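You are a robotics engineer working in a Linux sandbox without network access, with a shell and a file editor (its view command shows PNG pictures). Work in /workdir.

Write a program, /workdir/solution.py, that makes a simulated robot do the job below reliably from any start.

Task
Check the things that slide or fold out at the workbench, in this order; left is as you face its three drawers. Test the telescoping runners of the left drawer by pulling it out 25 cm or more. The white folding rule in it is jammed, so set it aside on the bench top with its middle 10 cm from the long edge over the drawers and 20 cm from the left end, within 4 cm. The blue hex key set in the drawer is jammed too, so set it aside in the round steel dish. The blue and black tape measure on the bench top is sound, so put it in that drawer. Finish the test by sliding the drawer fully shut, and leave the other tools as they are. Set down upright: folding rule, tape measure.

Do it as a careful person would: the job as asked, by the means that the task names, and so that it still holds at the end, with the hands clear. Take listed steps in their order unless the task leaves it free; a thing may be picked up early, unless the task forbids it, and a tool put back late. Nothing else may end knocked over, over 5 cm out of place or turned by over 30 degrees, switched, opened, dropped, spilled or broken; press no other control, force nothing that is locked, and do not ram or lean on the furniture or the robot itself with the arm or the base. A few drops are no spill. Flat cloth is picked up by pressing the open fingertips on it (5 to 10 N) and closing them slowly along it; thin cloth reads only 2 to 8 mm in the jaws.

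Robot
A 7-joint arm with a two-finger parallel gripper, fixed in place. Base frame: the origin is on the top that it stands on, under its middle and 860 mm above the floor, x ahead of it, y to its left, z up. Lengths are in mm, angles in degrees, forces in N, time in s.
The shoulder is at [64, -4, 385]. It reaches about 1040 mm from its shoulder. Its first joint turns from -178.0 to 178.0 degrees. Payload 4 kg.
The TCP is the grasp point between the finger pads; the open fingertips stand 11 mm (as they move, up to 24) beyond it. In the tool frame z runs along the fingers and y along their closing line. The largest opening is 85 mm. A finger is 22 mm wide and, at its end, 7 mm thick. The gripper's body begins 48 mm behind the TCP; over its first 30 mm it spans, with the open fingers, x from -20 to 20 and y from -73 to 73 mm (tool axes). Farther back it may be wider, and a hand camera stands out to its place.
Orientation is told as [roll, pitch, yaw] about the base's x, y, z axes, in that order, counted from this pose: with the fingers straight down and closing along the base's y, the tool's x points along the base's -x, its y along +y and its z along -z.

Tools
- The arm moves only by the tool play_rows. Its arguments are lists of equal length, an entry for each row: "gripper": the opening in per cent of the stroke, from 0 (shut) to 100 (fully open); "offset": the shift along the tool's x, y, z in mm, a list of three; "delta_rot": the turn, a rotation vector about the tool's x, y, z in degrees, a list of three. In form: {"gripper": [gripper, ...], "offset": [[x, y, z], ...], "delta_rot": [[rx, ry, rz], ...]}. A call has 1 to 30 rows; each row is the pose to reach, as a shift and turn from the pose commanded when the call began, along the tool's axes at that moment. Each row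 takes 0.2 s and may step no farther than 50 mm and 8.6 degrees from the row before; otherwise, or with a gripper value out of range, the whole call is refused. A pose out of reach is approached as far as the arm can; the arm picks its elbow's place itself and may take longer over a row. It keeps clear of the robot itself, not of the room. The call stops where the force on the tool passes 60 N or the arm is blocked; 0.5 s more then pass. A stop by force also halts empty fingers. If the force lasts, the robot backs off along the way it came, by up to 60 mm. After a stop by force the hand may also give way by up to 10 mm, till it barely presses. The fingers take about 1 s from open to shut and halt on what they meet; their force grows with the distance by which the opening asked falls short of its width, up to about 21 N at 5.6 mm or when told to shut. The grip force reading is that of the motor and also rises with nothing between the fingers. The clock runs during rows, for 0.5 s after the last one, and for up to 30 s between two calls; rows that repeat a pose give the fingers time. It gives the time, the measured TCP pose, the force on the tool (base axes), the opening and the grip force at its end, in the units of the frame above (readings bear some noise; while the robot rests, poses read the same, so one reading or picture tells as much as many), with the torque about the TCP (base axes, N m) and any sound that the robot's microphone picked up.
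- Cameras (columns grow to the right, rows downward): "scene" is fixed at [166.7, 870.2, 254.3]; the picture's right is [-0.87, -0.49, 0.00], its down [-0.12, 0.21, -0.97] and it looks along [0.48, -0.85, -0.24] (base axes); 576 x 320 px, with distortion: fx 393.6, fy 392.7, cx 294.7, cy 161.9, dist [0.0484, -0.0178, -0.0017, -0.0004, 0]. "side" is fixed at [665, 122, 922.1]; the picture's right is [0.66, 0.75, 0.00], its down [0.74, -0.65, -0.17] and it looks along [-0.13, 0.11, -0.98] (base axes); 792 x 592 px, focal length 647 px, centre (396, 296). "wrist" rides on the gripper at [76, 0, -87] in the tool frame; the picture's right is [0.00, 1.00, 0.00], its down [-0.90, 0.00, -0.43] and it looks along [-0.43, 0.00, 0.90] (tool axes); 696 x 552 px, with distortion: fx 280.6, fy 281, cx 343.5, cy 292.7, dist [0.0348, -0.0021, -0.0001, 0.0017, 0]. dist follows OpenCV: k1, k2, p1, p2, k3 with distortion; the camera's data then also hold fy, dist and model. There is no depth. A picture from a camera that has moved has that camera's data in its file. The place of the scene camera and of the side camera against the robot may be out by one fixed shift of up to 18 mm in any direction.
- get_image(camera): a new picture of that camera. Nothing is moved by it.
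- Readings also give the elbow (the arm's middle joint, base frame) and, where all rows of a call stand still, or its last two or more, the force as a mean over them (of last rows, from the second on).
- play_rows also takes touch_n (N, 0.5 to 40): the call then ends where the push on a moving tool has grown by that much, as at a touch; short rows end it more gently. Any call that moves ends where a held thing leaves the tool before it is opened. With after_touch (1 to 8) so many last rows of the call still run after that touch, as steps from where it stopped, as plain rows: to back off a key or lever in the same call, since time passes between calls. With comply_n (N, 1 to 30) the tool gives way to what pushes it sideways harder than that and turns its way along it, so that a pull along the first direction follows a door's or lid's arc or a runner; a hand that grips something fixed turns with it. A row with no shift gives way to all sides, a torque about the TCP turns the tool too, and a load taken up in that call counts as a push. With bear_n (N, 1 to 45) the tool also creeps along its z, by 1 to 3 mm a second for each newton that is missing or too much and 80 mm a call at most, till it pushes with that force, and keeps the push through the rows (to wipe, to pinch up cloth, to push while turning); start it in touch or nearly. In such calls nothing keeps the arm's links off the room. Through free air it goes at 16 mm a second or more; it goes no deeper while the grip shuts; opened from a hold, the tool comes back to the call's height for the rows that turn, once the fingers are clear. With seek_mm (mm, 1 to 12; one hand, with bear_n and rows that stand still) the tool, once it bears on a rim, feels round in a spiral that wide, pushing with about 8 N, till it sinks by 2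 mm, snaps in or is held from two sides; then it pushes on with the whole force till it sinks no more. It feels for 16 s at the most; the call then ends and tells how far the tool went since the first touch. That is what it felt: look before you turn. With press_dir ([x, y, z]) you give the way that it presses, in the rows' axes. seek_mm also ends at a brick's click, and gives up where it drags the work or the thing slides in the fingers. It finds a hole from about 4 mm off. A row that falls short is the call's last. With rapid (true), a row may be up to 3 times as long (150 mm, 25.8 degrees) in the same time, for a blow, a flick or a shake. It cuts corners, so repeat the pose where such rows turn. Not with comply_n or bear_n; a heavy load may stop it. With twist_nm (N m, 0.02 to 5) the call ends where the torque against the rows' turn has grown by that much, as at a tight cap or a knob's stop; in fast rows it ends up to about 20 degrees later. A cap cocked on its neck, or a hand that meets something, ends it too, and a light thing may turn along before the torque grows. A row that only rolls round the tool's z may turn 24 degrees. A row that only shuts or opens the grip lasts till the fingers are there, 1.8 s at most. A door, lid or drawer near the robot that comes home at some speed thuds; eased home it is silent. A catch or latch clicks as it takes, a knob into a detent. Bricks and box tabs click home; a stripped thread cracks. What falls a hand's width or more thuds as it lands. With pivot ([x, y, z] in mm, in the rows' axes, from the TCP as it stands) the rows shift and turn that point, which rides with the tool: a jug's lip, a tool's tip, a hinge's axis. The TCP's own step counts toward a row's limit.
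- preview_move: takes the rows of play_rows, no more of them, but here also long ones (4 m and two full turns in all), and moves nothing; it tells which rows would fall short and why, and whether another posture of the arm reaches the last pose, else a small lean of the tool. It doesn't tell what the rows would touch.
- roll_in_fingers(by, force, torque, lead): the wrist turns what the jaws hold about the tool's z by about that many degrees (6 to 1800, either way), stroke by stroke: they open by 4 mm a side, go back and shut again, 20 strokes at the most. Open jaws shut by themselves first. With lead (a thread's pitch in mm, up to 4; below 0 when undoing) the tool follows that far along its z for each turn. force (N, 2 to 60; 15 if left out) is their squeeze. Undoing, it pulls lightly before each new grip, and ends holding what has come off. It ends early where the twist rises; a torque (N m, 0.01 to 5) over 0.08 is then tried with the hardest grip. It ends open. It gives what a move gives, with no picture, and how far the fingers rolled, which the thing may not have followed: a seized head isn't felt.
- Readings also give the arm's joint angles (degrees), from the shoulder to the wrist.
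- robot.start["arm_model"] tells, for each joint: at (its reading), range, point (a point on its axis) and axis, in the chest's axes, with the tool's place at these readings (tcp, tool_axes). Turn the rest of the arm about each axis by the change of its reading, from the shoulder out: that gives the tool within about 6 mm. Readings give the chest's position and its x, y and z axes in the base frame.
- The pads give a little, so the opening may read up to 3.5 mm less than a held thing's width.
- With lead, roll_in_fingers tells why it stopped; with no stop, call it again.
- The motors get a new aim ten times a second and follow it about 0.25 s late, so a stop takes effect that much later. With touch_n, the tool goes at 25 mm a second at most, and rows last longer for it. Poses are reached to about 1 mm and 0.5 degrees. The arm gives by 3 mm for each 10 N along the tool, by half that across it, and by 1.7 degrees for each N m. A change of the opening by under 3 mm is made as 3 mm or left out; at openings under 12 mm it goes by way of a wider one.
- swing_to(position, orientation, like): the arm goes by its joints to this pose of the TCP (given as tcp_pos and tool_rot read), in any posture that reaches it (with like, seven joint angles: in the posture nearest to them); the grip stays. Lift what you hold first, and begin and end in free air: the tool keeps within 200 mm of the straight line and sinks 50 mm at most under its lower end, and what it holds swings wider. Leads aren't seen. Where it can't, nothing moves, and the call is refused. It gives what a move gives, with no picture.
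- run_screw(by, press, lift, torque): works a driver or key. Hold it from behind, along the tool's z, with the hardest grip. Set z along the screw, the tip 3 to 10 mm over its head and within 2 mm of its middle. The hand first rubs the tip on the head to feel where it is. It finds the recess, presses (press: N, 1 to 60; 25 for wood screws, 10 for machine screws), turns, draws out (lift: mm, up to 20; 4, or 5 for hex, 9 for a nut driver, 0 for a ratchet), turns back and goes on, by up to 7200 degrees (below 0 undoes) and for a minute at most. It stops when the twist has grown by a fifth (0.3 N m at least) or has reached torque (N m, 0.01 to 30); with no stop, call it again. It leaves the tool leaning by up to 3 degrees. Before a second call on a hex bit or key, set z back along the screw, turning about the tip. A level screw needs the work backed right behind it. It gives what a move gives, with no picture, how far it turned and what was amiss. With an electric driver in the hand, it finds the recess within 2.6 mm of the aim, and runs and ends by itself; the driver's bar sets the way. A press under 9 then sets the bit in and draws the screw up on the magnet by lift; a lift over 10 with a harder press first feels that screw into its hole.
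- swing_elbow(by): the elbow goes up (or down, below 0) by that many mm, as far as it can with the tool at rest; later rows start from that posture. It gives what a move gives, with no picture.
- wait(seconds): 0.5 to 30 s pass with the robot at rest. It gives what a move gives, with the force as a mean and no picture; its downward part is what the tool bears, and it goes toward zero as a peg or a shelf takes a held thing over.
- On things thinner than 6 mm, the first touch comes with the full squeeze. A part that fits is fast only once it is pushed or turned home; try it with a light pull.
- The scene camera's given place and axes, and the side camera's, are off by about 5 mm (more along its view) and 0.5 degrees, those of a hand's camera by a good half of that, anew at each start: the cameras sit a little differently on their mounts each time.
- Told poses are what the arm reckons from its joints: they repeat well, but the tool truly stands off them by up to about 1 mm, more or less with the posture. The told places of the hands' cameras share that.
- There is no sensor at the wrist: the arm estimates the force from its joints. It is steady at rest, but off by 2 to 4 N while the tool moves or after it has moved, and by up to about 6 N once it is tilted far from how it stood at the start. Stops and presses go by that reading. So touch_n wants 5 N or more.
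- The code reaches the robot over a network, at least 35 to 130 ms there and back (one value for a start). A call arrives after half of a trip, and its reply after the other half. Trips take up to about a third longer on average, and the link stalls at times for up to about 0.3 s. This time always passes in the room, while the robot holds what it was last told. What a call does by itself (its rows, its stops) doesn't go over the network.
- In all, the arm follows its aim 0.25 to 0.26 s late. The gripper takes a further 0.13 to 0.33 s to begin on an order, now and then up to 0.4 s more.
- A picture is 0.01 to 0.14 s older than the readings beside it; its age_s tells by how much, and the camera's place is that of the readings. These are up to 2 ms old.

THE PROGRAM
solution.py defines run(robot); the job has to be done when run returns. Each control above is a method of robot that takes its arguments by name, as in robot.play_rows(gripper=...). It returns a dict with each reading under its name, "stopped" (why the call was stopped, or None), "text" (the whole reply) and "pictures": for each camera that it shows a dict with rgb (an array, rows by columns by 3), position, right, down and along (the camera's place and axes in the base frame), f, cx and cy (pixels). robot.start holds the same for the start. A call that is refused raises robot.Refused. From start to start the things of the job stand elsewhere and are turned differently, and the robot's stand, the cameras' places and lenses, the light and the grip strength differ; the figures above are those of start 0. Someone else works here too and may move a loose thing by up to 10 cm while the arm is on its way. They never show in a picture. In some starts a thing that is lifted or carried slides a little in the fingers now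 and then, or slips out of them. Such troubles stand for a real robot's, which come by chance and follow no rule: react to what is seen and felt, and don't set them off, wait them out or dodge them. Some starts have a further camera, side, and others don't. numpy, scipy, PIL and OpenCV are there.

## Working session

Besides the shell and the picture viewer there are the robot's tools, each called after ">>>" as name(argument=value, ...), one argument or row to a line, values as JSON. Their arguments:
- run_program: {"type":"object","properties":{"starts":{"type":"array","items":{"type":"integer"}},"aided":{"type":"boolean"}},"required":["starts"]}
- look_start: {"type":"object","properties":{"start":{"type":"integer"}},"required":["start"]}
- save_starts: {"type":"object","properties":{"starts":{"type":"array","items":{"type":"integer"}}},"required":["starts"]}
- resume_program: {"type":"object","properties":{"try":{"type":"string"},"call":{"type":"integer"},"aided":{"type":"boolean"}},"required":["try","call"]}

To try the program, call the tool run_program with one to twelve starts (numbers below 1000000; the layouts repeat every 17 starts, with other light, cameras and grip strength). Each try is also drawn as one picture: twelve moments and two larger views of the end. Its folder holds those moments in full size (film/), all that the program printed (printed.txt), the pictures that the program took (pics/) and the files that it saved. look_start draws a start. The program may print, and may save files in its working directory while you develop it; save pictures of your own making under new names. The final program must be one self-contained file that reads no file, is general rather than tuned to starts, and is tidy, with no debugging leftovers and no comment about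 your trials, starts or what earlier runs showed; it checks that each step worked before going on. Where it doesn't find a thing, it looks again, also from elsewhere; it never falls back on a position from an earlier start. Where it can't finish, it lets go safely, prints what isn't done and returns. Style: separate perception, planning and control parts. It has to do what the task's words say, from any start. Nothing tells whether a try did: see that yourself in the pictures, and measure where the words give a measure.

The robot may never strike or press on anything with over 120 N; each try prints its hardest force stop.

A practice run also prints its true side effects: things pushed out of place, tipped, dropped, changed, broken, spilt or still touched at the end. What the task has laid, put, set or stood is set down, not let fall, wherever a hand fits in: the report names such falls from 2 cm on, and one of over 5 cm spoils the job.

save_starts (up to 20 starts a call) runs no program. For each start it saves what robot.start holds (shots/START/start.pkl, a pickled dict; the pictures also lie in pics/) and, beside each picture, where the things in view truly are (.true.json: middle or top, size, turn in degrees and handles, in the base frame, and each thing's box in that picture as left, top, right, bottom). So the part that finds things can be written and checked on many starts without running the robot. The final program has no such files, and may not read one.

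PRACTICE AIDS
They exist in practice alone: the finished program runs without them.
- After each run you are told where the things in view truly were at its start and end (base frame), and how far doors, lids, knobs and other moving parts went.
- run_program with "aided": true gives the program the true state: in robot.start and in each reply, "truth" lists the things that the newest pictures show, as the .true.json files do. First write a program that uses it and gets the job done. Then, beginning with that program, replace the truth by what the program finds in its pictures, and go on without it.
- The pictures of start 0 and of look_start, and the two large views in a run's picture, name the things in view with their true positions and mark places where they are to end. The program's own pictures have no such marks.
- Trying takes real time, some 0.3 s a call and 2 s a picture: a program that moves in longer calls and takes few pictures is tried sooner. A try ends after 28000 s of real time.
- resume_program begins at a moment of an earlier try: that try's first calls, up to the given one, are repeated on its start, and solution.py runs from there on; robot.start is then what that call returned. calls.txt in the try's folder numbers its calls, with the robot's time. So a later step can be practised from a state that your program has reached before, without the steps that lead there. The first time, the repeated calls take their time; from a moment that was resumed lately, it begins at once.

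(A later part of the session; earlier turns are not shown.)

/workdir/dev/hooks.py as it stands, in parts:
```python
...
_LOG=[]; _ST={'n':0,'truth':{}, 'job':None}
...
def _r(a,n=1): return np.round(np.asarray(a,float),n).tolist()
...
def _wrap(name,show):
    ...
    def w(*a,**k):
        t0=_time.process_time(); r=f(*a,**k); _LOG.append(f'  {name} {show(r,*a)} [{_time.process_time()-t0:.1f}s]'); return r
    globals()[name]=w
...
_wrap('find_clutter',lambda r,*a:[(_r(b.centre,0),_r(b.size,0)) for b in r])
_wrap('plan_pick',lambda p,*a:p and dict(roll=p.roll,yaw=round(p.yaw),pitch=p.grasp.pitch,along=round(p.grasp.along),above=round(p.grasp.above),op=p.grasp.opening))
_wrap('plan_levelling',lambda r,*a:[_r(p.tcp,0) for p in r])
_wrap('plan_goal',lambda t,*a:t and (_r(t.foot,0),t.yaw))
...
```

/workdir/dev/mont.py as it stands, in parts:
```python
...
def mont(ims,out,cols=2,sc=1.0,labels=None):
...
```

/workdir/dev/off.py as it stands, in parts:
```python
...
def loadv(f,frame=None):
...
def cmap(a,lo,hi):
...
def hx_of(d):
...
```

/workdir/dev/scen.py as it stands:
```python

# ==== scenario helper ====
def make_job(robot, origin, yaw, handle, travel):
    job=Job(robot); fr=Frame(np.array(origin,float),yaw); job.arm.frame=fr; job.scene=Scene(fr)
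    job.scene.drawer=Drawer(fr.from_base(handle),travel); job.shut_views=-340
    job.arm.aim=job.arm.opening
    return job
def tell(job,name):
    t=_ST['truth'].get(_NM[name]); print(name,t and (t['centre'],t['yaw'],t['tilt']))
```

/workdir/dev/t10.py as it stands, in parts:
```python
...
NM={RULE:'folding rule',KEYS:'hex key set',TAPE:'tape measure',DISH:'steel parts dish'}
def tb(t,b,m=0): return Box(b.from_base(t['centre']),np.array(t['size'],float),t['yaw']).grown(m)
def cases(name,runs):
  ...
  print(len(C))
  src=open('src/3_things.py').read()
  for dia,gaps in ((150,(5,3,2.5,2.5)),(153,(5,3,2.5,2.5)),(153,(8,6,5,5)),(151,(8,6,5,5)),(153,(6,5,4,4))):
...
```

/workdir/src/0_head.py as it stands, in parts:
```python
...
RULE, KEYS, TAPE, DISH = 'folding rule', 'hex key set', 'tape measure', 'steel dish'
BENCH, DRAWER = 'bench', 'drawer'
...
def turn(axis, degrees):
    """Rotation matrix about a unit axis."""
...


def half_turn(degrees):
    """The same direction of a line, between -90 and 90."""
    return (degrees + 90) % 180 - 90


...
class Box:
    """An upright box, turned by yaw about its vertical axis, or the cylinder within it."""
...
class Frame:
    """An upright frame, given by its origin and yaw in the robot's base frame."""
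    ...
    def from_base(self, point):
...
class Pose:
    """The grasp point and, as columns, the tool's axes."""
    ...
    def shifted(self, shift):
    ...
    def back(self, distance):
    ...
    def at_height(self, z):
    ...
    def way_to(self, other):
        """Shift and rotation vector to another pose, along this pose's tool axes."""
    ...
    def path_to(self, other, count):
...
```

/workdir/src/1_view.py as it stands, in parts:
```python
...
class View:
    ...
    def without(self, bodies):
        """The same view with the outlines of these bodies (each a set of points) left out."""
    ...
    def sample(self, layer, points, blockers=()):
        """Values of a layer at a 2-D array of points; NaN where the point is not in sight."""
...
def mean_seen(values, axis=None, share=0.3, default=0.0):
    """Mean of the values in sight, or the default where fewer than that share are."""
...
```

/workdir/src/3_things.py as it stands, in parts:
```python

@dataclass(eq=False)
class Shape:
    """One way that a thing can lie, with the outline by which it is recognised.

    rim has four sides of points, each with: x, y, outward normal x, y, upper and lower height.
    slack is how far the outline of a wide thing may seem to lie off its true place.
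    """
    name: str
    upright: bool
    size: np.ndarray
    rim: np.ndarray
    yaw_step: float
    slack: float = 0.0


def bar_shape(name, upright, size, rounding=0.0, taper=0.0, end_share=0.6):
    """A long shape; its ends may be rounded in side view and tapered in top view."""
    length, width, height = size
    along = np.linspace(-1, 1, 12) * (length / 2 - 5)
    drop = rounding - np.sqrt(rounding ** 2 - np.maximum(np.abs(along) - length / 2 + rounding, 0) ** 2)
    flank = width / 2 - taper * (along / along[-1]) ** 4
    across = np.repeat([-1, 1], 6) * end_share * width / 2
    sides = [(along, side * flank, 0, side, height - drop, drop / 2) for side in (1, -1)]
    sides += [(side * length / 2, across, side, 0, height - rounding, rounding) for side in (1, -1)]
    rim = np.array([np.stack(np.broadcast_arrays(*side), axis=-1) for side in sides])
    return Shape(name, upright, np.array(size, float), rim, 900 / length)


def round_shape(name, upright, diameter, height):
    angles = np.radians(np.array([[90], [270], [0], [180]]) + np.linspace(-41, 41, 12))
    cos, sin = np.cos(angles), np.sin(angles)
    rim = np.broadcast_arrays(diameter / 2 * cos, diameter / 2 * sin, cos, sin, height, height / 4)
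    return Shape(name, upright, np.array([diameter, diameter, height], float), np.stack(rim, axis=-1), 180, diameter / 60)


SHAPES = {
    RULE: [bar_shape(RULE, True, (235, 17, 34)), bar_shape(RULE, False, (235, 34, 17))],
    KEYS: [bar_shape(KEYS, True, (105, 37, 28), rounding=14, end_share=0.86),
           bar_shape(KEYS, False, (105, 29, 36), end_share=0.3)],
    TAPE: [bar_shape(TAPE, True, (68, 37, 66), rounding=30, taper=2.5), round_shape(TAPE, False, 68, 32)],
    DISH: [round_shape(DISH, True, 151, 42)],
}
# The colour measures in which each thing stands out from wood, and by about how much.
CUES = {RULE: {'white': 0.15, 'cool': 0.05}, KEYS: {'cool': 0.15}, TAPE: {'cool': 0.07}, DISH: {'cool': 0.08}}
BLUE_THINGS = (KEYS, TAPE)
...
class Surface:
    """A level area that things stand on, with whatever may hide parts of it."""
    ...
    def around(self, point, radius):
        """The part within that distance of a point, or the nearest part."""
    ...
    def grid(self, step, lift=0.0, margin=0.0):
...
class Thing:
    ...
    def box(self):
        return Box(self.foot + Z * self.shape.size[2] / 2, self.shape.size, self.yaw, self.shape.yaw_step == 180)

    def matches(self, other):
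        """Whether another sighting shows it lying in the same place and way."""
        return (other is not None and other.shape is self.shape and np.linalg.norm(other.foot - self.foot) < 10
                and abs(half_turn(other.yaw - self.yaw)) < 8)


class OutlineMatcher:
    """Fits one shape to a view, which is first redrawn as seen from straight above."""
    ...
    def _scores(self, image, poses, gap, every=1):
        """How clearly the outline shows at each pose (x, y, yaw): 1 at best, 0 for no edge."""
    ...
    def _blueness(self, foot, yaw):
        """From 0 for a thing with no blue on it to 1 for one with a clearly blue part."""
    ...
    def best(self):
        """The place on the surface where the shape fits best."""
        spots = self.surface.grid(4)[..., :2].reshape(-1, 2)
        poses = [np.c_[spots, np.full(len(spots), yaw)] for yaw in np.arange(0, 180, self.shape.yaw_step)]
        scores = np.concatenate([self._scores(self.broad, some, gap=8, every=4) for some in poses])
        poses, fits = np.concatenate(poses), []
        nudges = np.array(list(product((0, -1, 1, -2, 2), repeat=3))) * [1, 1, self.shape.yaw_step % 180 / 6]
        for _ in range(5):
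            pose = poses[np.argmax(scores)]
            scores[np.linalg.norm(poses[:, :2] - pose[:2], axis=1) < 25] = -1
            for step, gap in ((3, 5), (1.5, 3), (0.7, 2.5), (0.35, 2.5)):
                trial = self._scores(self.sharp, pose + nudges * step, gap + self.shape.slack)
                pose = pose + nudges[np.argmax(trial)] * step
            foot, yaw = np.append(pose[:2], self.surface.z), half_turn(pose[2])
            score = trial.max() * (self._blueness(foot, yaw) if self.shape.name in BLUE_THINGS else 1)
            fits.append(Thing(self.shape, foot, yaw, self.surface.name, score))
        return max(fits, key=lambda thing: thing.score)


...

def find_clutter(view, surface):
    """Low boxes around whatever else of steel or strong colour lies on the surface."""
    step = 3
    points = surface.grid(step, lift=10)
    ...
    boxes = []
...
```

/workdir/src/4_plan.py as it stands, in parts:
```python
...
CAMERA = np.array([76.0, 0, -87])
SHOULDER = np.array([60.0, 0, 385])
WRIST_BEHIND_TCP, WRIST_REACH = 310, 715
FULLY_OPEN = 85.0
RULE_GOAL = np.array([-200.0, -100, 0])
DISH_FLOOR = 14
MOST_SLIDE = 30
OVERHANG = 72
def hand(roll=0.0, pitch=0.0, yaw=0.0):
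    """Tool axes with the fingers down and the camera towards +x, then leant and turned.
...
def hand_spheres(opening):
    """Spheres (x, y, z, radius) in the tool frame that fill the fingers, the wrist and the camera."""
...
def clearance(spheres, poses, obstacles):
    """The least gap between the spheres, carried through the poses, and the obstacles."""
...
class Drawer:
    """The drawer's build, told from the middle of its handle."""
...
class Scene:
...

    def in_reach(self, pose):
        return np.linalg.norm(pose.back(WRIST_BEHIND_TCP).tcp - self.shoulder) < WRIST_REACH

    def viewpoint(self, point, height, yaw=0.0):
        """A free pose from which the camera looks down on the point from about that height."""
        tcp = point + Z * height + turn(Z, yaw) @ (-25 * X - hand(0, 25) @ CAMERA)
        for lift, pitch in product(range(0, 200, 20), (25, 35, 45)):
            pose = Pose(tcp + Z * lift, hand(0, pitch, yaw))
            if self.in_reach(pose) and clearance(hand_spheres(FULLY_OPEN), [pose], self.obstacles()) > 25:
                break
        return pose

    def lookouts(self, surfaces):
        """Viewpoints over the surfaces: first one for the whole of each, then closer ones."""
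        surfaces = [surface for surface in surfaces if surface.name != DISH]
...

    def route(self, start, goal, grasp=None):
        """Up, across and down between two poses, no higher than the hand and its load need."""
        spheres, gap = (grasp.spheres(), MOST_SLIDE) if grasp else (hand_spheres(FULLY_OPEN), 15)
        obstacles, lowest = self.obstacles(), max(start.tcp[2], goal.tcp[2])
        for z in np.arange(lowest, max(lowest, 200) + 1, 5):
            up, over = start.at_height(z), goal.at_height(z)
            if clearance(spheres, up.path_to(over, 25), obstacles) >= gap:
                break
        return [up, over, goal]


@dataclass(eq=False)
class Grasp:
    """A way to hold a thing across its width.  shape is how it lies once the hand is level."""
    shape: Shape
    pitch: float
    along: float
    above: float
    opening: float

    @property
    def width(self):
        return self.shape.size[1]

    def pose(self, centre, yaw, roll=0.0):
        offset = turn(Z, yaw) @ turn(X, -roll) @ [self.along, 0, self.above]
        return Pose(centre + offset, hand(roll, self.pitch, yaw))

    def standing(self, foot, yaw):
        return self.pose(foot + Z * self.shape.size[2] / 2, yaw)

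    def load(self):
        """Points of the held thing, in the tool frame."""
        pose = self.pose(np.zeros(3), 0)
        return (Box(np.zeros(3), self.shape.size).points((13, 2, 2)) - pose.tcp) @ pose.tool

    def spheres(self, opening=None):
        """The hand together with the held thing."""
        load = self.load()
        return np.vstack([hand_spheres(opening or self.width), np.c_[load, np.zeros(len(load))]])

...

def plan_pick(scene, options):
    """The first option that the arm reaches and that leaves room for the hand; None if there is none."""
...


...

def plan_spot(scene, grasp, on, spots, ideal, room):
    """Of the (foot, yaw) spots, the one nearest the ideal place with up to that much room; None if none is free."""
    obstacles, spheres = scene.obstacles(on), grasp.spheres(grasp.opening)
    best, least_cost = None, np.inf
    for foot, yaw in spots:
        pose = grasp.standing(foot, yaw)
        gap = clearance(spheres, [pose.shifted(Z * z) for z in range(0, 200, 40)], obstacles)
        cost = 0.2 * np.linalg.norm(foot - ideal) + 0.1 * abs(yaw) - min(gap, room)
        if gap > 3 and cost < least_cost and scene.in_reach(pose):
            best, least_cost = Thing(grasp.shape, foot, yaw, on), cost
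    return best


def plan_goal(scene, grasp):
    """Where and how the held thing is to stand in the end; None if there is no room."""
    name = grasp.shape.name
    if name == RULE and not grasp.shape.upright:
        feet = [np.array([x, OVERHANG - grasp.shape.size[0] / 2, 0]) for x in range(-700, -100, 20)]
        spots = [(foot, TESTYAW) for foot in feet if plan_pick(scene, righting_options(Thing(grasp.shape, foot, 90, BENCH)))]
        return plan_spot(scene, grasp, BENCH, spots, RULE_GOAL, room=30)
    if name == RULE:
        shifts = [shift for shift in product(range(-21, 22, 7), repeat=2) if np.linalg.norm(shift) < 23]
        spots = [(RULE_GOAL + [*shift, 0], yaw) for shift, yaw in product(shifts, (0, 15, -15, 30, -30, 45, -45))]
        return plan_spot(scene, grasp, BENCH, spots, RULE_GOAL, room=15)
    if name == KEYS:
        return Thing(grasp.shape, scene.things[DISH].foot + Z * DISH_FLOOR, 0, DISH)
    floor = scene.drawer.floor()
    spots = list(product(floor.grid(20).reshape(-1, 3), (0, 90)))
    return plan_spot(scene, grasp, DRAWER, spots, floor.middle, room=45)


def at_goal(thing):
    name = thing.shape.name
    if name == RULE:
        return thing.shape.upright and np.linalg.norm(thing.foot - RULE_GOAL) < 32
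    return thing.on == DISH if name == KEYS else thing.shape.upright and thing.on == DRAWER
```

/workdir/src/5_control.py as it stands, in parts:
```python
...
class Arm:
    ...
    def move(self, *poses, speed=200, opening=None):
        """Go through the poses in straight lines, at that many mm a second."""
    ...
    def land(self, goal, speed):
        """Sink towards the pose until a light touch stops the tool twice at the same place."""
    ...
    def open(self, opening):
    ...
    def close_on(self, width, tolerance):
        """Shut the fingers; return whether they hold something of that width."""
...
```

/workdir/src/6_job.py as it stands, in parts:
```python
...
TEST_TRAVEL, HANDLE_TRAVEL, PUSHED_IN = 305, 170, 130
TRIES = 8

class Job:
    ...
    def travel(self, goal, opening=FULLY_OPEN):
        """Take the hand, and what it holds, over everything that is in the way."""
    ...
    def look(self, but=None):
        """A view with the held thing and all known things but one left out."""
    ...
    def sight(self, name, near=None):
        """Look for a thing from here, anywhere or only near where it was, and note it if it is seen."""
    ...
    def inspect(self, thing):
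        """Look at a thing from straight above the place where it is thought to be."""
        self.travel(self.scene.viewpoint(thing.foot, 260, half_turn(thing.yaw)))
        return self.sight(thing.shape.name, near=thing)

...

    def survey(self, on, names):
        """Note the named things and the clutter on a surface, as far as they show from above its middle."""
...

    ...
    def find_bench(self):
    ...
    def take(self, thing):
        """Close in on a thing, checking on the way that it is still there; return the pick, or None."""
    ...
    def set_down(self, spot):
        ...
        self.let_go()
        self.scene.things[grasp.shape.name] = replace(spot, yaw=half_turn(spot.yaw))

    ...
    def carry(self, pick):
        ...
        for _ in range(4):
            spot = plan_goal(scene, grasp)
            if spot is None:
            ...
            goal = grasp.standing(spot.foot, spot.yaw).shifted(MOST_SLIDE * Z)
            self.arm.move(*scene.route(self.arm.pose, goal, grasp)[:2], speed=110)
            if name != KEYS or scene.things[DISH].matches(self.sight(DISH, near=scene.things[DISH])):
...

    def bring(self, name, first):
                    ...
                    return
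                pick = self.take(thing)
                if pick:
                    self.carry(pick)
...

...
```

```bash
cd /workdir && cat > dev/ed.py <<'E'
def sub(f,a,b):
    s=open('src/'+f).read(); assert s.count(a)==1,(f,s.count(a),a); open('src/'+f,'w').write(s.replace(a,b))
def between(f,a,b,new):
    s=open('src/'+f).read(); i=s.index(a); j=s.index(b,i) if b else len(s); open('src/'+f,'w').write(s[:i]+new+s[j:])
E
python3 - <<'E'
exec(open('dev/ed.py').read())
between('0_head.py','def half_turn','@dataclass(eq=False)\nclass Box','''def wrap(degrees, period=360):
    """The same direction, as near to zero as its period allows."""
    return (degrees + period / 2) % period - period / 2


''')
between('3_things.py','@dataclass(eq=False)\nclass Shape','# The colour measures','''@dataclass(eq=False)
class Shape:
    """One way that a thing can lie, with the outline by which it is recognised.

    rim has four sides of points, each with: x, y, outward normal x, y, upper and lower height.
    period is the turn after which the outline looks the same; 0 if it is round.
    A thing that lies on its side has its top towards its own -y.
    """
    name: str
    upright: bool
    size: np.ndarray
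    rim: np.ndarray
    period: float


def bar_shape(name, upright, size, rounding=0.0, taper=0.0, end_share=0.6):
    """A long shape; its ends may be rounded in side view and tapered in top view."""
    length, width, height = size
    along = np.linspace(-1, 1, 12) * (length / 2 - 5)
    drop = rounding - np.sqrt(rounding ** 2 - np.maximum(np.abs(along) - length / 2 + rounding, 0) ** 2)
    flank = width / 2 - taper * (along / along[-1]) ** 4
    across = np.repeat([-1, 1], 6) * end_share * width / 2
    sides = [(along, side * flank, 0, side, height - drop, drop / 2) for side in (1, -1)]
    sides += [(side * length / 2, across, side, 0, height - rounding, rounding) for side in (1, -1)]
    rim = np.array([np.stack(np.broadcast_arrays(*side), axis=-1) for side in sides])
    return Shape(name, upright, np.array(size, float), rim, 180)


def round_shape(name, upright, diameter, height, flat_foot=False):
    """A disc, or a D whose half towards +y is square."""
    normals = np.exp(1j * np.radians(np.array([[90], [270], [0], [180]]) + np.linspace(-41, 41, 12)))
    points = normals * diameter / 2
    if flat_foot:
        square = normals.imag > 0
        points /= np.where(square, np.maximum(np.abs(normals.real), normals.imag), 1)
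        normals = np.where(square, np.array([[1j], [-1j], [1], [-1]]), normals)
    rim = np.broadcast_arrays(points.real, points.imag, normals.real, normals.imag, height, height / 4)
    size = np.array([diameter, diameter, height], float)
    return Shape(name, upright, size, np.stack(rim, axis=-1), 360 if flat_foot else 0)


SHAPES = {
    RULE: [bar_shape(RULE, True, (235, 17, 34)), bar_shape(RULE, False, (235, 34, 17))],
    KEYS: [bar_shape(KEYS, True, (105, 37, 28), rounding=14, end_share=0.86),
           bar_shape(KEYS, False, (105, 29, 36), end_share=0.3)],
    TAPE: [bar_shape(TAPE, True, (68, 37, 66), rounding=30, taper=2.5),
           round_shape(TAPE, False, 67, 30, flat_foot=True)],
    DISH: [round_shape(DISH, True, 151, 42)],
}
''')
sub('3_things.py',"self.shape.yaw_step == 180)","self.shape.period == 0)")
sub('3_things.py',"abs(half_turn(other.yaw - self.yaw)) < 8","abs(wrap(other.yaw - self.yaw, 180)) < 8")
between('3_things.py','        spots = self.surface.grid(4)','        return max(fits','''        shape, spots = self.shape, self.surface.grid(4)[..., :2].reshape(-1, 2)
        yaw_step, slack = 900 / shape.size[0], shape.size[1] / 60 * (shape.period == 0)
        poses = [np.c_[spots, np.full(len(spots), yaw)] for yaw in np.arange(0, max(shape.period, 1), yaw_step)]
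        scores = np.concatenate([self._scores(self.broad, some, gap=8, every=4) for some in poses])
        poses, fits = np.concatenate(poses), []
        nudges = np.array(list(product((0, -1, 1, -2, 2), repeat=3))) * [1, 1, yaw_step / 6 * (shape.period > 0)]
        for _ in range(5):
            pose = poses[np.argmax(scores)]
            scores[np.linalg.norm(poses[:, :2] - pose[:2], axis=1) < 25] = -1
            for step, gap in ((3, 5), (1.5, 3), (0.7, 2.5), (0.35, 2.5)):
                trial = self._scores(self.sharp, pose + nudges * step, gap + slack)
                pose = pose + nudges[np.argmax(trial)] * step
            foot, yaw = np.append(pose[:2], self.surface.z), wrap(pose[2], shape.period or 180)
            score = trial.max() * (self._blueness(foot, yaw) if shape.name in BLUE_THINGS else 1)
            fits.append(Thing(shape, foot, yaw, self.surface.name, score))
''')
sub('3_things.py','def find_clutter(','''def print_contrast(view, rule):
    """How strongly figures show along the face that is taken for the top of a rule lying on its side."""
    length, width, height = rule.shape.size
    along, up = np.meshgrid(np.arange(-0.4 * length, 0.4 * length, 0.5), np.linspace(0.3, 0.7, 5) * height)
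    face = np.stack([along, np.full_like(along, -width / 2), up], axis=-1) @ turn(Z, rule.yaw).T + rule.foot
    white = view.sample(view.white, face)
    ripple = np.abs(cv2.blur(white, (5, 1)) - cv2.blur(white, (25, 1)))
    return mean_seen(ripple)


def find_clutter(''')
# planning
between('4_plan.py','    def in_reach(self','    def lookouts','''    def in_reach(self, pose):
        return (np.linalg.norm(pose.back(WRIST_BEHIND_TCP).tcp - self.shoulder) < WRIST_REACH
                and np.linalg.norm(pose.way_to(Pose(pose.tcp, hand(0, 15)))[1]) < MOST_TURN)

    def viewpoint(self, point, height):
        """A free pose from which the camera looks down on the point from about that height."""
        tcp = point + Z * height - 25 * X - hand(0, 25) @ CAMERA
        for lift, pitch in product(range(0, 200, 20), (25, 35, 45)):
            pose = Pose(tcp + Z * lift, hand(0, pitch))
            if self.in_reach(pose) and clearance(hand_spheres(FULLY_OPEN), [pose], self.obstacles()) > 25:
                break
        return pose

''')
between('4_plan.py','    def route(self','def plan_pick','''    def route(self, start, goal, grasp=None):
        """Up, across and down between two poses, no higher than the hand and its load need.

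        A wide turn goes by way of the plain pose of the hand, so that the wrist never winds up.
        """
        spheres, gap = (grasp.spheres(), MOST_SLIDE) if grasp else (hand_spheres(FULLY_OPEN), 15)
        obstacles, lowest = self.obstacles(), max(start.tcp[2], goal.tcp[2])
        wide = np.linalg.norm(start.way_to(goal)[1]) > 100
        stations = [start, *[Pose((start.tcp + goal.tcp) / 2, hand(0, 15))] * wide, goal]
        for z in np.arange(lowest, max(lowest, 200) + 1, 5):
            way = [pose.at_height(z) for pose in stations]
            if all(clearance(spheres, a.path_to(b, 25), obstacles) >= gap for a, b in zip(way, way[1:])):
                break
        return way + [goal]


@dataclass(eq=False)
class Grasp:
    """A way to hold a thing: the hand's pitch and twist, and the grasp point, in the thing's own axes."""
    shape: Shape
    pitch: float
    offset: tuple
    opening: float
    twist: float = 0.0

    @property
    def width(self):
        return self.shape.size[0 if self.twist else 1]

    def pose(self, centre, yaw, roll=0.0):
        axes = turn(Z, yaw) @ turn(X, -roll)
        return Pose(centre + axes @ self.offset, axes @ hand(0, self.pitch, self.twist))

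    def standing(self, foot, yaw):
        return self.pose(foot + Z * self.shape.size[2] / 2, yaw)

    def load(self):
        """Points of the held thing, in the tool frame."""
        pose = self.pose(np.zeros(3), 0)
        return (Box(np.zeros(3), self.shape.size).points((13, 2, 2)) - pose.tcp) @ pose.tool

    def spheres(self, opening=None):
        """The hand together with the held thing."""
        load = self.load()
        return np.vstack([hand_spheres(opening or self.width), np.c_[load, np.zeros(len(load))]])


@dataclass(eq=False)
class Pick:
    thing: Thing
    grasp: Grasp
    yaw: float
    roll: float

    @property
    def pose(self):
        return self.grasp.pose(self.thing.box.centre, self.yaw, self.roll)

    @property
    def rights(self):
        """Whether it turns a lying thing upright."""
        return self.grasp.shape is not self.thing.shape


def grip_height(shape, tool):
    """How far above a thing's middle to grip it, so that the fingertips stay clear of its support."""
    tips = hand_spheres(shape.size[1])
    depth = -(tips[:, :3] @ tool[2] - tips[:, 3]).min()
    return max(depth + 7, 0.63 * shape.size[2]) - shape.size[2] / 2


def pick_options(thing):
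    """Ways to take a thing from above, the plainest first."""
    shape, options = thing.shape, []
    rolls = (0, 2, -2, 4, -4, 6, -6, 9, -9, 12, -12, 16, -16, 20, -20, 25, -25, 30, -30, 35, -35)
    yaws = wrap(thing.yaw + np.arange(0, 360, 90 if shape.size[0] < FULLY_OPEN and not shape.upright else 180))
    for roll, pitch in product(rolls, (15, 5, 25, -5, 35, 45)):
        above = grip_height(shape, hand(roll, pitch)) / np.cos(np.radians(roll))
        for yaw, share, spare in product(yaws, (0, 0.15, -0.15), (28, 16)):
            grasp = Grasp(shape, pitch, (share * shape.size[0], 0, above), min(shape.size[1] + spare, FULLY_OPEN))
            cost = abs(roll) + abs(pitch - 15) / 5 + abs(yaw) / 30 + 50 * abs(share) + (28 - spare) / 2
            options.append((cost, Pick(thing, grasp, yaw, roll)))
    return [pick for _, pick in sorted(options, key=lambda option: option[0])]


def righting_options(thing):
    """Ways to take a thing that lies on its side on the bench, so that it stands once the hand is level.

    The tape measure is taken by its two ends, the rule by the part that juts out over the bench's edge.
    """
    name, grasps = thing.shape.name, []
    if thing.shape.upright or thing.on != BENCH:
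        return []
    upright = SHAPES[name][0]
    if name == TAPE:
        grasps = [Grasp(upright, pitch, (0, 9, 3), FULLY_OPEN, twist=90) for pitch in (-25, -35)]
    elif name == RULE and abs(wrap(thing.yaw + 90)) < 20:
        along = thing.foot[1] - OVERHANG / 2
        grasps = [Grasp(upright, pitch, (along, 0, grip_height(upright, hand(0, pitch))), 45)
                  for pitch in (45, 50, 55) if -95 < along < 0]
    return [Pick(thing, grasp, thing.yaw, -90) for grasp in grasps]


''')
between('4_plan.py','def plan_spot','def at_goal','''def plan_spot(scene, grasp, on, spots, ideal, room):
    """Of the (foot, yaw) spots, the one nearest the ideal place with up to that much room; None if none is free."""
    obstacles, spheres = scene.obstacles(on), grasp.spheres(grasp.opening)
    best, least_cost = None, np.inf
    for foot, yaw in spots:
        pose = grasp.standing(foot, yaw)
        gap = clearance(spheres, [pose.shifted(Z * z) for z in range(0, 200, 40)], obstacles)
        cost = 0.2 * np.linalg.norm(foot - ideal) + 0.1 * abs(wrap(yaw + grasp.twist)) - min(gap, room)
        if gap > 3 and cost < least_cost and scene.in_reach(pose):
            best, least_cost = Thing(grasp.shape, foot, yaw, on), cost
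    return best


def plan_staging(scene, pick):
    """A place at the bench's edge to lay a thing that lies on its side, turned so that it can be righted."""
    shape = pick.thing.shape
    wanted = -90 if shape.name == RULE else 180
    yaw = np.clip(wrap(pick.yaw + wanted - pick.thing.yaw), -100, 100)
    feet = [np.array([x, OVERHANG - SHAPES[RULE][0].size[0] / 2, 0]) for x in range(-700, -100, 20)]
    spots = [(foot, yaw) for foot in feet if plan_pick(scene, righting_options(Thing(shape, foot, wanted, BENCH)))]
    return plan_spot(scene, pick.grasp, BENCH, spots, RULE_GOAL - 200 * X, room=30)


def plan_goal(scene, pick):
    """Where and how the held thing is to be set down; None if there is no room."""
    grasp, name = pick.grasp, pick.grasp.shape.name
    if name == KEYS:
        return Thing(grasp.shape, scene.things[DISH].foot + Z * DISH_FLOOR, 0, DISH)
    if not grasp.shape.upright:
        return plan_staging(scene, pick)
    if name == RULE:
        shifts = [shift for shift in product(range(-21, 22, 7), repeat=2) if np.linalg.norm(shift) < 23]
        spots = [(RULE_GOAL + [*shift, 0], yaw) for shift, yaw in product(shifts, (0, 15, -15, 30, -30, 45, -45))]
        return plan_spot(scene, grasp, BENCH, spots, RULE_GOAL, room=15)
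    floor = scene.drawer.floor()
    spots = list(product(floor.grid(20).reshape(-1, 3), np.array([0, 90, -90]) - grasp.twist))
    return plan_spot(scene, grasp, DRAWER, spots, floor.middle, room=45)


''')
sub('4_plan.py',"WRIST_BEHIND_TCP, WRIST_REACH = 310, 715\n","WRIST_BEHIND_TCP, WRIST_REACH, MOST_TURN = 310, 715, 130\n")
# job
sub('6_job.py',"self.scene.viewpoint(thing.foot, 260, half_turn(thing.yaw))","self.scene.viewpoint(thing.foot, 260)")
sub('6_job.py',"replace(spot, yaw=half_turn(spot.yaw))","spot")
sub('6_job.py',"spot = plan_goal(scene, grasp)","spot = plan_goal(scene, pick)")
sub('6_job.py',"scene.route(self.arm.pose, goal, grasp)[:2]","scene.route(self.arm.pose, goal, grasp)[:-1]")
sub('6_job.py','''    def survey(self, on, names):''','''    def orient_rule(self, rule):
        """The rule, lying crosswise on its side, with the yaw that tells which side its printed top is on."""
        facing = replace(rule, yaw=rule.yaw % 180 - 180)
        self.travel(Pose(rule.foot + [-110, 0, 80], hand(0, 60)))
        printed = print_contrast(self.look(RULE), facing) > 0.004
        return facing if printed else replace(facing, yaw=facing.yaw + 180)

    def survey(self, on, names):''')
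sub('6_job.py','''                pick = self.take(thing)
''','''                if name == RULE and not thing.shape.upright and thing.on == BENCH and abs(thing.yaw) > 60:
                    thing = self.orient_rule(thing)
                pick = self.take(thing)
''')
sub('6_job.py',"TRIES = 8","TRIES = 12")
s=open('dev/hooks.py').read()
s=s.replace("along=round(p.grasp.along),above=round(p.grasp.above)","off=_r(p.grasp.offset,0)").replace("_wrap('plan_levelling'","_wrap('print_contrast',lambda r,*a:round(float(r),4))\n_wrap('plan_levelling'")
s=s.replace("t0=_time.process_time(); r=f(*a,**k); _LOG.append(","t0=_time.process_time(); n=len(_LOG); r=f(*a,**k); del _LOG[n:]; _LOG.append(")
open('dev/hooks.py','w').write(s)
E
grep -n "half_turn" src/*.py; sed -i 's/half_turn(\([^()]*\))/wrap(\1,180)/' dev/t8.py
cat > dev/s3.py <<'E'
def lay(job,yaw):
    arm=job.arm; c=arm.frame.from_base(_ST['truth']['tape measure']['centre'])
    g=Grasp(SHAPES[TAPE][0],-25,(0,9,3),85,twist=90)
    p=g.pose(c,yaw)
    arm.move(Pose(c+[0,0,200],hand(0,15)),p.back(120),opening=85); arm.move(p,speed=80); arm.close_on(68,8); print('op',arm.opening)
    arm.move(p.shifted(60*Z),g.pose(np.array([-390,-25,100.]) if yaw else np.array([-200,-25,100.]),yaw),speed=80)
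    q=g.pose(np.array([-390,-25,16.]) if yaw else np.array([-200,-25,16.]),yaw,-90)
    arm.move(q.shifted(70*Z),q.shifted(12*Z),speed=80); arm.land(q.shifted(-10*Z),14); arm.open(85); arm.move(arm.pose.back(50),arm.pose.back(50).at_height(150),Pose(c+[0,0,200],hand(0,15)))
def _run(robot):
    job=Job(robot); arm=job.arm; job.find_bench()
    lay(job,0 if int(robot.start['tcp_pos'][0]*10)%2 else 180)
    c=arm.frame.from_base(_ST['truth']['tape measure']['centre'])*[1,1,0]
    arm.move(job.scene.viewpoint(c,260)); job.sight(TAPE)
    arm.move(Pose(c+[-15,0,85],hand(0,15,40))); job.sight(TAPE)
    arm.move(job.scene.viewpoint(np.array([-365,-180,0]),360)); job.sight(TAPE)
    print('\n'.join(l for l in _LOG if 'find_thing' in l)); _LOG[:]=[l for l in _LOG if not l.startswith('MOVED')]
E
dev/build.sh dev/hooks.py dev/scen.py dev/s3.py
```

```text
1252 solution.py
```

>>> run_program(
  starts=[24,28],
  aided=true,
)

```text
start 24: the program ran to its end; ended at 46 s after 25 calls; force stops 0; side effects: tape tipped; picture: runs/014_start24/film.png
truly, at the start (base frame, mm): left bench drawer middle [630.0, -66.0, -130.0], slid to 0.0 (shut 0.0, open 330.0); steel parts dish middle [520.0, 0.0, 21.0], turned 180.0 degrees; tape measure middle [680.0, -80.0, 33.0], turned 180.0 degrees; marking pencil middle [481.0, -300.0, 4.0], turned 176.0 degrees; drill chuck middle [519.0, -442.0, 165.0], turned to 0.0 degrees (shut 0.0, open 360.0); drill direction switch middle [617.0, -424.0, 140.0], slid to 0.0 (shut 0.0, open 8.0); drill trigger middle [588.0, -432.0, 121.0], slid to -0.0 (shut 0.0, open 8.0); cordless drill middle [604.0, -430.0, 96.0], turned -172.0 degrees; perch foot with nails middle [760.0, -280.0, 34.0], turned -90.0 degrees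; short perch rail middle [260.0, -185.0, 19.0], turned -179.0 degrees; sanding block middle [270.0, -335.0, 15.0], turned 174.0 degrees; wing nut middle [320.0, -430.0, 10.0], turned 180.0 degrees; right screw middle [868.0, -362.0, 83.0], slid to 0.0 (shut 0.0, open 28.0)
truly, at the end (base frame, mm): left bench drawer middle [630.0, -66.0, -130.0], slid to 0.0 (shut 0.0, open 330.0); steel parts dish middle [520.0, 0.0, 21.0], turned 180.0 degrees; tape measure middle [585.0, 113.0, 16.0], turned 180.0 degrees; marking pencil middle [481.0, -300.0, 4.0], turned 176.0 degrees; perch foot with nails middle [760.0, -280.0, 34.0], turned -90.0 degrees; short perch rail middle [260.0, -185.0, 19.0], turned -179.0 degrees; right nail middle [738.0, -362.0, 82.0], slid to 0.0 (shut 0.0, open 24.0); drill chuck middle [519.0, -442.0, 165.0], turned to 0.0 degrees (shut 0.0, open 360.0); cordless drill middle [604.0, -430.0, 96.0], turned -172.0 degrees; left nail middle [782.0, -362.0, 82.0], slid to 0.0 (shut 0.0, open 24.0)
truly, parts that move: left bench drawer slides from 0 (shut) to 330 (open) mm: 0 at the start, 0 to 0 on the way, 0 at the end; drill chuck turns from 0 (shut) to 360 (open) degrees: 0 at the start, 0 to 0 on the way, 0 at the end; drill direction switch slides from 0 (shut) to 8 (open) mm: 0 at the start, 0 to 0 on the way, 0 at the end; drill trigger slides from 0 (shut) to 8 (open) mm: -0 at the start, -0 to -0 on the way, -0 at the end; right screw slides from 0 (shut) to 28 (open) mm: 0 at the start, 0 to 0 on the way, 0 at the end; right nail slides from 0 (shut) to 24 (open) mm: 0 at the start, 0 to 0 on the way, 0 at the end; left nail slides from 0 (shut) to 24 (open) mm: 0 at the start, 0 to 0 on the way, 0 at the end; left screw slides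 from 0 (shut) to 28 (open) mm: 0 at the start, 0 to 0 on the way, 0 at the end
op 72.0
  find_thing tape measure on bench up=False [589.0, 109.0, 15.0] yaw 87 score 0.70 true ([585.0, 113.0, 16.0], 180.0, 90) ERR 5 [0.8s]
  find_thing tape measure on bench up=False [590.0, 112.0, 15.0] yaw 83 score 0.68 true ([585.0, 113.0, 16.0], 180.0, 90) ERR 5 [0.7s]
  find_thing tape measure NONE true ([585.0, 113.0, 16.0], 180.0, 90) [0.7s]
slips 0 pics 5 []

start 28: the program ran to its end; ended at 55 s after 29 calls; force stops 0; side effects: tape tipped; picture: runs/014_start28/film.png
truly, at the start (base frame, mm): left bench drawer middle [630.0, -66.0, -130.0], slid to 0.0 (shut 0.0, open 330.0); steel parts dish middle [520.0, 0.0, 21.0], turned 180.0 degrees; tape measure middle [680.0, -80.0, 33.0], turned 180.0 degrees
truly, at the end (base frame, mm): left bench drawer middle [630.0, -66.0, -130.0], slid to 0.0 (shut 0.0, open 330.0); steel parts dish middle [520.0, 0.0, 21.0], turned 180.0 degrees; tape measure middle [806.0, 82.0, 16.0], turned 179.0 degrees; marking pencil middle [481.0, -300.0, 4.0], turned 176.0 degrees; perch foot with nails middle [760.0, -280.0, 34.0], turned -90.0 degrees; short perch rail middle [260.0, -185.0, 19.0], turned -179.0 degrees; drill chuck middle [519.0, -442.0, 165.0], turned to 0.0 degrees (shut 0.0, open 360.0); right nail middle [738.0, -362.0, 82.0], slid to 0.0 (shut 0.0, open 24.0); drill trigger middle [588.0, -432.0, 121.0], slid to -0.0 (shut 0.0, open 8.0); cordless drill middle [604.0, -430.0, 96.0], turned -172.0 degrees; left nail middle [782.0, -362.0, 82.0], slid to 0.0 (shut 0.0, open 24.0)
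truly, parts that move: left bench drawer slides from 0 (shut) to 330 (open) mm: 0 at the start, 0 to 0 on the way, 0 at the end; right nail slides from 0 (shut) to 24 (open) mm: 0 at the start, 0 to 0 on the way, 0 at the end; left nail slides from 0 (shut) to 24 (open) mm: 0 at the start, 0 to 0 on the way, 0 at the end; right screw slides from 0 (shut) to 28 (open) mm: 0 at the start, 0 to 0 on the way, 0 at the end; drill trigger slides from 0 (shut) to 8 (open) mm: -0 at the start, -0 to -0 on the way, -0 at the end; left screw slides from 0 (shut) to 28 (open) mm: 0 at the start, 0 to 0 on the way, 0 at the end; drill chuck turns from 0 (shut) to 360 (open) degrees: 0 at the start, 0 to 0 on the way, 0 at the end
op 72.0
  find_thing tape measure NONE true ([758.0, 115.0, 16.0], 178.0, 90) [0.7s]
  find_thing tape measure on bench up=False [804.0, 85.0, 15.0] yaw -1 score 0.94 true ([806.0, 82.0, 16.0], 179.0, 90) ERR 4 [0.6s]
  find_thing tape measure on bench up=False [803.0, 84.0, 15.0] yaw 91 score 0.89 true ([806.0, 82.0, 16.0], 179.0, 90) ERR 3 [0.8s]
slips 0 pics 5 []
```

```bash
cd /workdir && cat > dev/t11.py <<'E'
exec(open('dev/off.py').read())
ims=[]
fs=['014_start24/v03','014_start28/v03','014_start28/v04','012_start27/v01']
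rows=[[],[],[]]
for f in fs:
    v=loadv('runs/'+f+'.png'); c=np.array(v.truth['tape measure']['centre'])
    s=Surface(BENCH,c[:2]-65,c[:2]+65,0.); P=s.grid(0.5,30)
    rgb=v.sample(np.float32(v.rgb),P)
    rows[0].append(np.uint8(np.nan_to_num(rgb))[...,::-1]); rows[1].append(cmap(v.sample(v.cool,P),-0.4,0.2)); rows[2].append(cmap(v.sample(v.ruddy,P),-0.1,0.2))
mont(sum(rows,[]),'view/a.png',4,1)
E
python3 dev/t11.py
```

```text
(no output)
```

View /workdir/view/a.png

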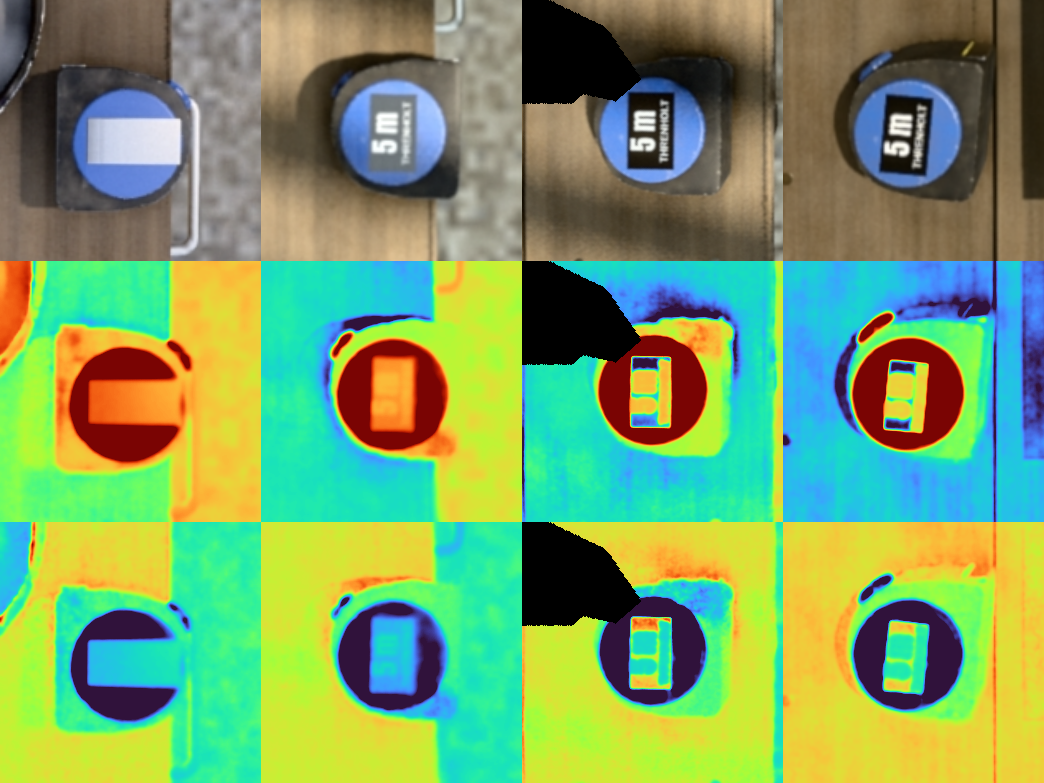

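```bash
cd /workdir && python3 - <<'E'
exec(open('dev/ed.py').read())
sub('3_things.py','''        for _ in range(5):
            pose = poses[np.argmax(scores)]
            scores[np.linalg.norm(poses[:, :2] - pose[:2], axis=1) < 25] = -1
''','''        for _ in range(8):
            pose = poses[np.argmax(scores)]
            apart = poses - pose
            scores[(np.hypot(*apart.T[:2]) < 25) & (np.abs(wrap(apart[:, 2], shape.period or 1)) < 50)] = -1
''')
E
cat > dev/t12.py <<'E'
exec(open('dev/off.py').read())
for f in ['014_start24/v03','014_start24/v04','014_start24/v05','014_start28/v03','014_start28/v04','014_start28/v05','012_start27/v01','012_start27/v02']:
    b=Frame(np.array([970,140,0.])); v=loadv('runs/'+f+'.png',b); c=b.from_base(v.truth['tape measure']['centre'])
    s=Surface(BENCH, np.array([-720.0, -350]), np.array([-10.0, -10]), 0.0).around(c,120)
    print(f,[(round(t.score,2),round(t.yaw),(t.foot-c)[:2].round().tolist()) for t in (OutlineMatcher(v,sh,s).best() for sh in SHAPES[TAPE])])
# print contrast on tops (printed / plain) seen from above
E
python3 dev/t12.py
```

```text
014_start24/v03 [(np.float64(0.65), 2, [4.0, -15.0]), (np.float64(0.71), 86, [4.0, -4.0])]
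014_start24/v04 [(np.float64(0.51), 47, [-15.0, -37.0]), (np.float64(0.74), 177, [8.0, -1.0])]
014_start24/v05 [(np.float64(0.57), -16, [-35.0, -52.0]), (np.float64(0.58), 75, [8.0, -17.0])]
014_start28/v03 [(np.float64(0.49), 12, [0.0, -3.0]), (np.float64(0.65), 102, [1.0, 7.0])]
014_start28/v04 [(np.float64(0.71), 10, [-2.0, 15.0]), (np.float64(0.94), -3, [-2.0, 3.0])]
014_start28/v05 [(np.float64(0.78), 86, [-15.0, -4.0]), (np.float64(0.89), 91, [-3.0, 2.0])]
012_start27/v01 [(np.float64(0.81), 55, [-13.0, 12.0]), (np.float64(0.87), -6, [-3.0, -0.0])]
012_start27/v02 [(np.float64(0.66), -66, [-8.0, 2.0]), (np.float64(0.88), -4, [-2.0, -2.0])]
```

```bash
cd /workdir && cat > dev/t12.py <<'E'
exec(open('dev/t10.py').read().split("if __name__")[0])
S=Surface(BENCH, np.array([-720.0, -350]), np.array([-10.0, -10]), 0.0)
up=[]
for d,pic,b in cases(TAPE,sorted(glob.glob('runs/00[89]_*'))):
    v=loadv(f'{d}/{pic}.png',b); t=v.truth.get(NM[TAPE])
    if not t: continue
    c=b.from_base(t['centre']); v=v.without([tb(v.truth[NM[n]],b,5).points() for n in (RULE,DISH,KEYS) if NM[n] in v.truth])
    s=S if c[2]>0 else Drawer(b.from_base([hx_of(d),167,-109]),297).floor()
    up.append((d[9:]+pic,v,c,s.around(c,80)))
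print(len(up))
for sc in (0.07,0.05,0.035):
  CUES[TAPE]={'cool':sc}; print('scale',sc)
  for f in ['014_start24/v03','014_start24/v04','014_start28/v03','014_start28/v04','014_start28/v05','012_start27/v01','012_start27/v02']:
    b=Frame(np.array([970,140,0.])); v=loadv('runs/'+f+'.png',b); c=b.from_base(v.truth['tape measure']['centre'])
    print('  ',f,[(round(float(t.score),2),round(t.yaw),(t.foot-c)[:2].round().tolist()) for t in (OutlineMatcher(v,sh,S.around(c,80)).best() for sh in SHAPES[TAPE])])
  r=np.array([[a.score,np.linalg.norm((a.foot-c)[:2]),f.score,abs(a.yaw)] for n,v,c,s in up for a,f in [[OutlineMatcher(v,sh,s).best() for sh in SHAPES[TAPE]]]])
  print('   upright: score',np.sort(r[:,0])[:5].round(2),'err',np.sort(r[:,1])[-4:].round(1),'margin',np.sort(r[:,0]-r[:,2])[:5].round(2),'yaw',np.sort(r[:,3])[-5:].round())
E
python3 dev/t12.py
```

```text
51
scale 0.07
   014_start24/v03 [(0.65, 1, [3.0, -15.0]), (0.74, 179, [6.0, -6.0])]
   014_start24/v04 [(0.5, -14, [9.0, -0.0]), (0.75, 177, [8.0, -1.0])]
   014_start28/v03 [(0.49, 12, [0.0, -3.0]), (0.65, 102, [1.0, 7.0])]
   014_start28/v04 [(0.71, 10, [-2.0, 15.0]), (0.94, -3, [-2.0, 3.0])]
   014_start28/v05 [(0.78, 86, [-15.0, -4.0]), (0.89, 91, [-3.0, 2.0])]
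   012_start27/v01 [(0.82, 55, [-13.0, 12.0]), (0.88, -6, [-3.0, -0.0])]
   012_start27/v02 [(0.66, -66, [-8.0, 2.0]), (0.9, -4, [-2.0, -3.0])]
   upright: score [0.72 0.72 0.74 0.74 0.76] err [6.8 7.1 7.3 8.3] margin [0.11 0.11 0.15 0.17 0.17] yaw [6. 6. 7. 7. 7.]
scale 0.05
   014_start24/v03 [(0.66, 1, [3.0, -15.0]), (0.69, 86, [5.0, -4.0])]
   014_start24/v04 [(0.56, -3, [6.0, -2.0]), (0.7, 177, [5.0, -0.0])]
   014_start28/v03 [(0.49, 12, [0.0, -3.0]), (0.67, 101, [1.0, 6.0])]
   014_start28/v04 [(0.73, 7, [-3.0, 14.0]), (0.98, -2, [-2.0, 3.0])]
   014_start28/v05 [(0.81, 88, [-15.0, -3.0]), (0.87, 90, [-1.0, 2.0])]
   012_start27/v01 [(0.84, 55, [-13.0, 12.0]), (0.93, -5, [-3.0, -0.0])]
   012_start27/v02 [(0.62, -11, [-5.0, 4.0]), (0.96, -4, [-2.0, -2.0])]
   upright: score [0.73 0.76 0.77 0.78 0.79] err [6.  7.4 7.9 8.3] margin [0.06 0.1  0.14 0.15 0.16] yaw [6. 7. 8. 8. 9.]
scale 0.035
   014_start24/v03 [(0.65, -1, [4.0, -16.0]), (0.65, 84, [6.0, -5.0])]
   014_start24/v04 [(0.57, -3, [6.0, -2.0]), (0.64, 81, [6.0, -2.0])]
   014_start28/v03 [(0.48, 10, [-0.0, -4.0]), (0.68, 101, [1.0, 6.0])]
   014_start28/v04 [(0.75, 6, [-3.0, 14.0]), (0.98, -2, [-2.0, 4.0])]
   014_start28/v05 [(0.82, 86, [-14.0, -4.0]), (0.88, 91, [-0.0, 2.0])]
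   012_start27/v01 [(0.83, 55, [-13.0, 12.0]), (0.95, -6, [-3.0, -0.0])]
   012_start27/v02 [(0.61, -11, [-5.0, 4.0]), (0.98, -4, [-2.0, -2.0])]
   upright: score [0.68 0.72 0.72 0.74 0.75] err [7.2 7.9 8.3 8.5] margin [0.03 0.04 0.04 0.11 0.12] yaw [ 6.  7.  8. 10. 10.]
```

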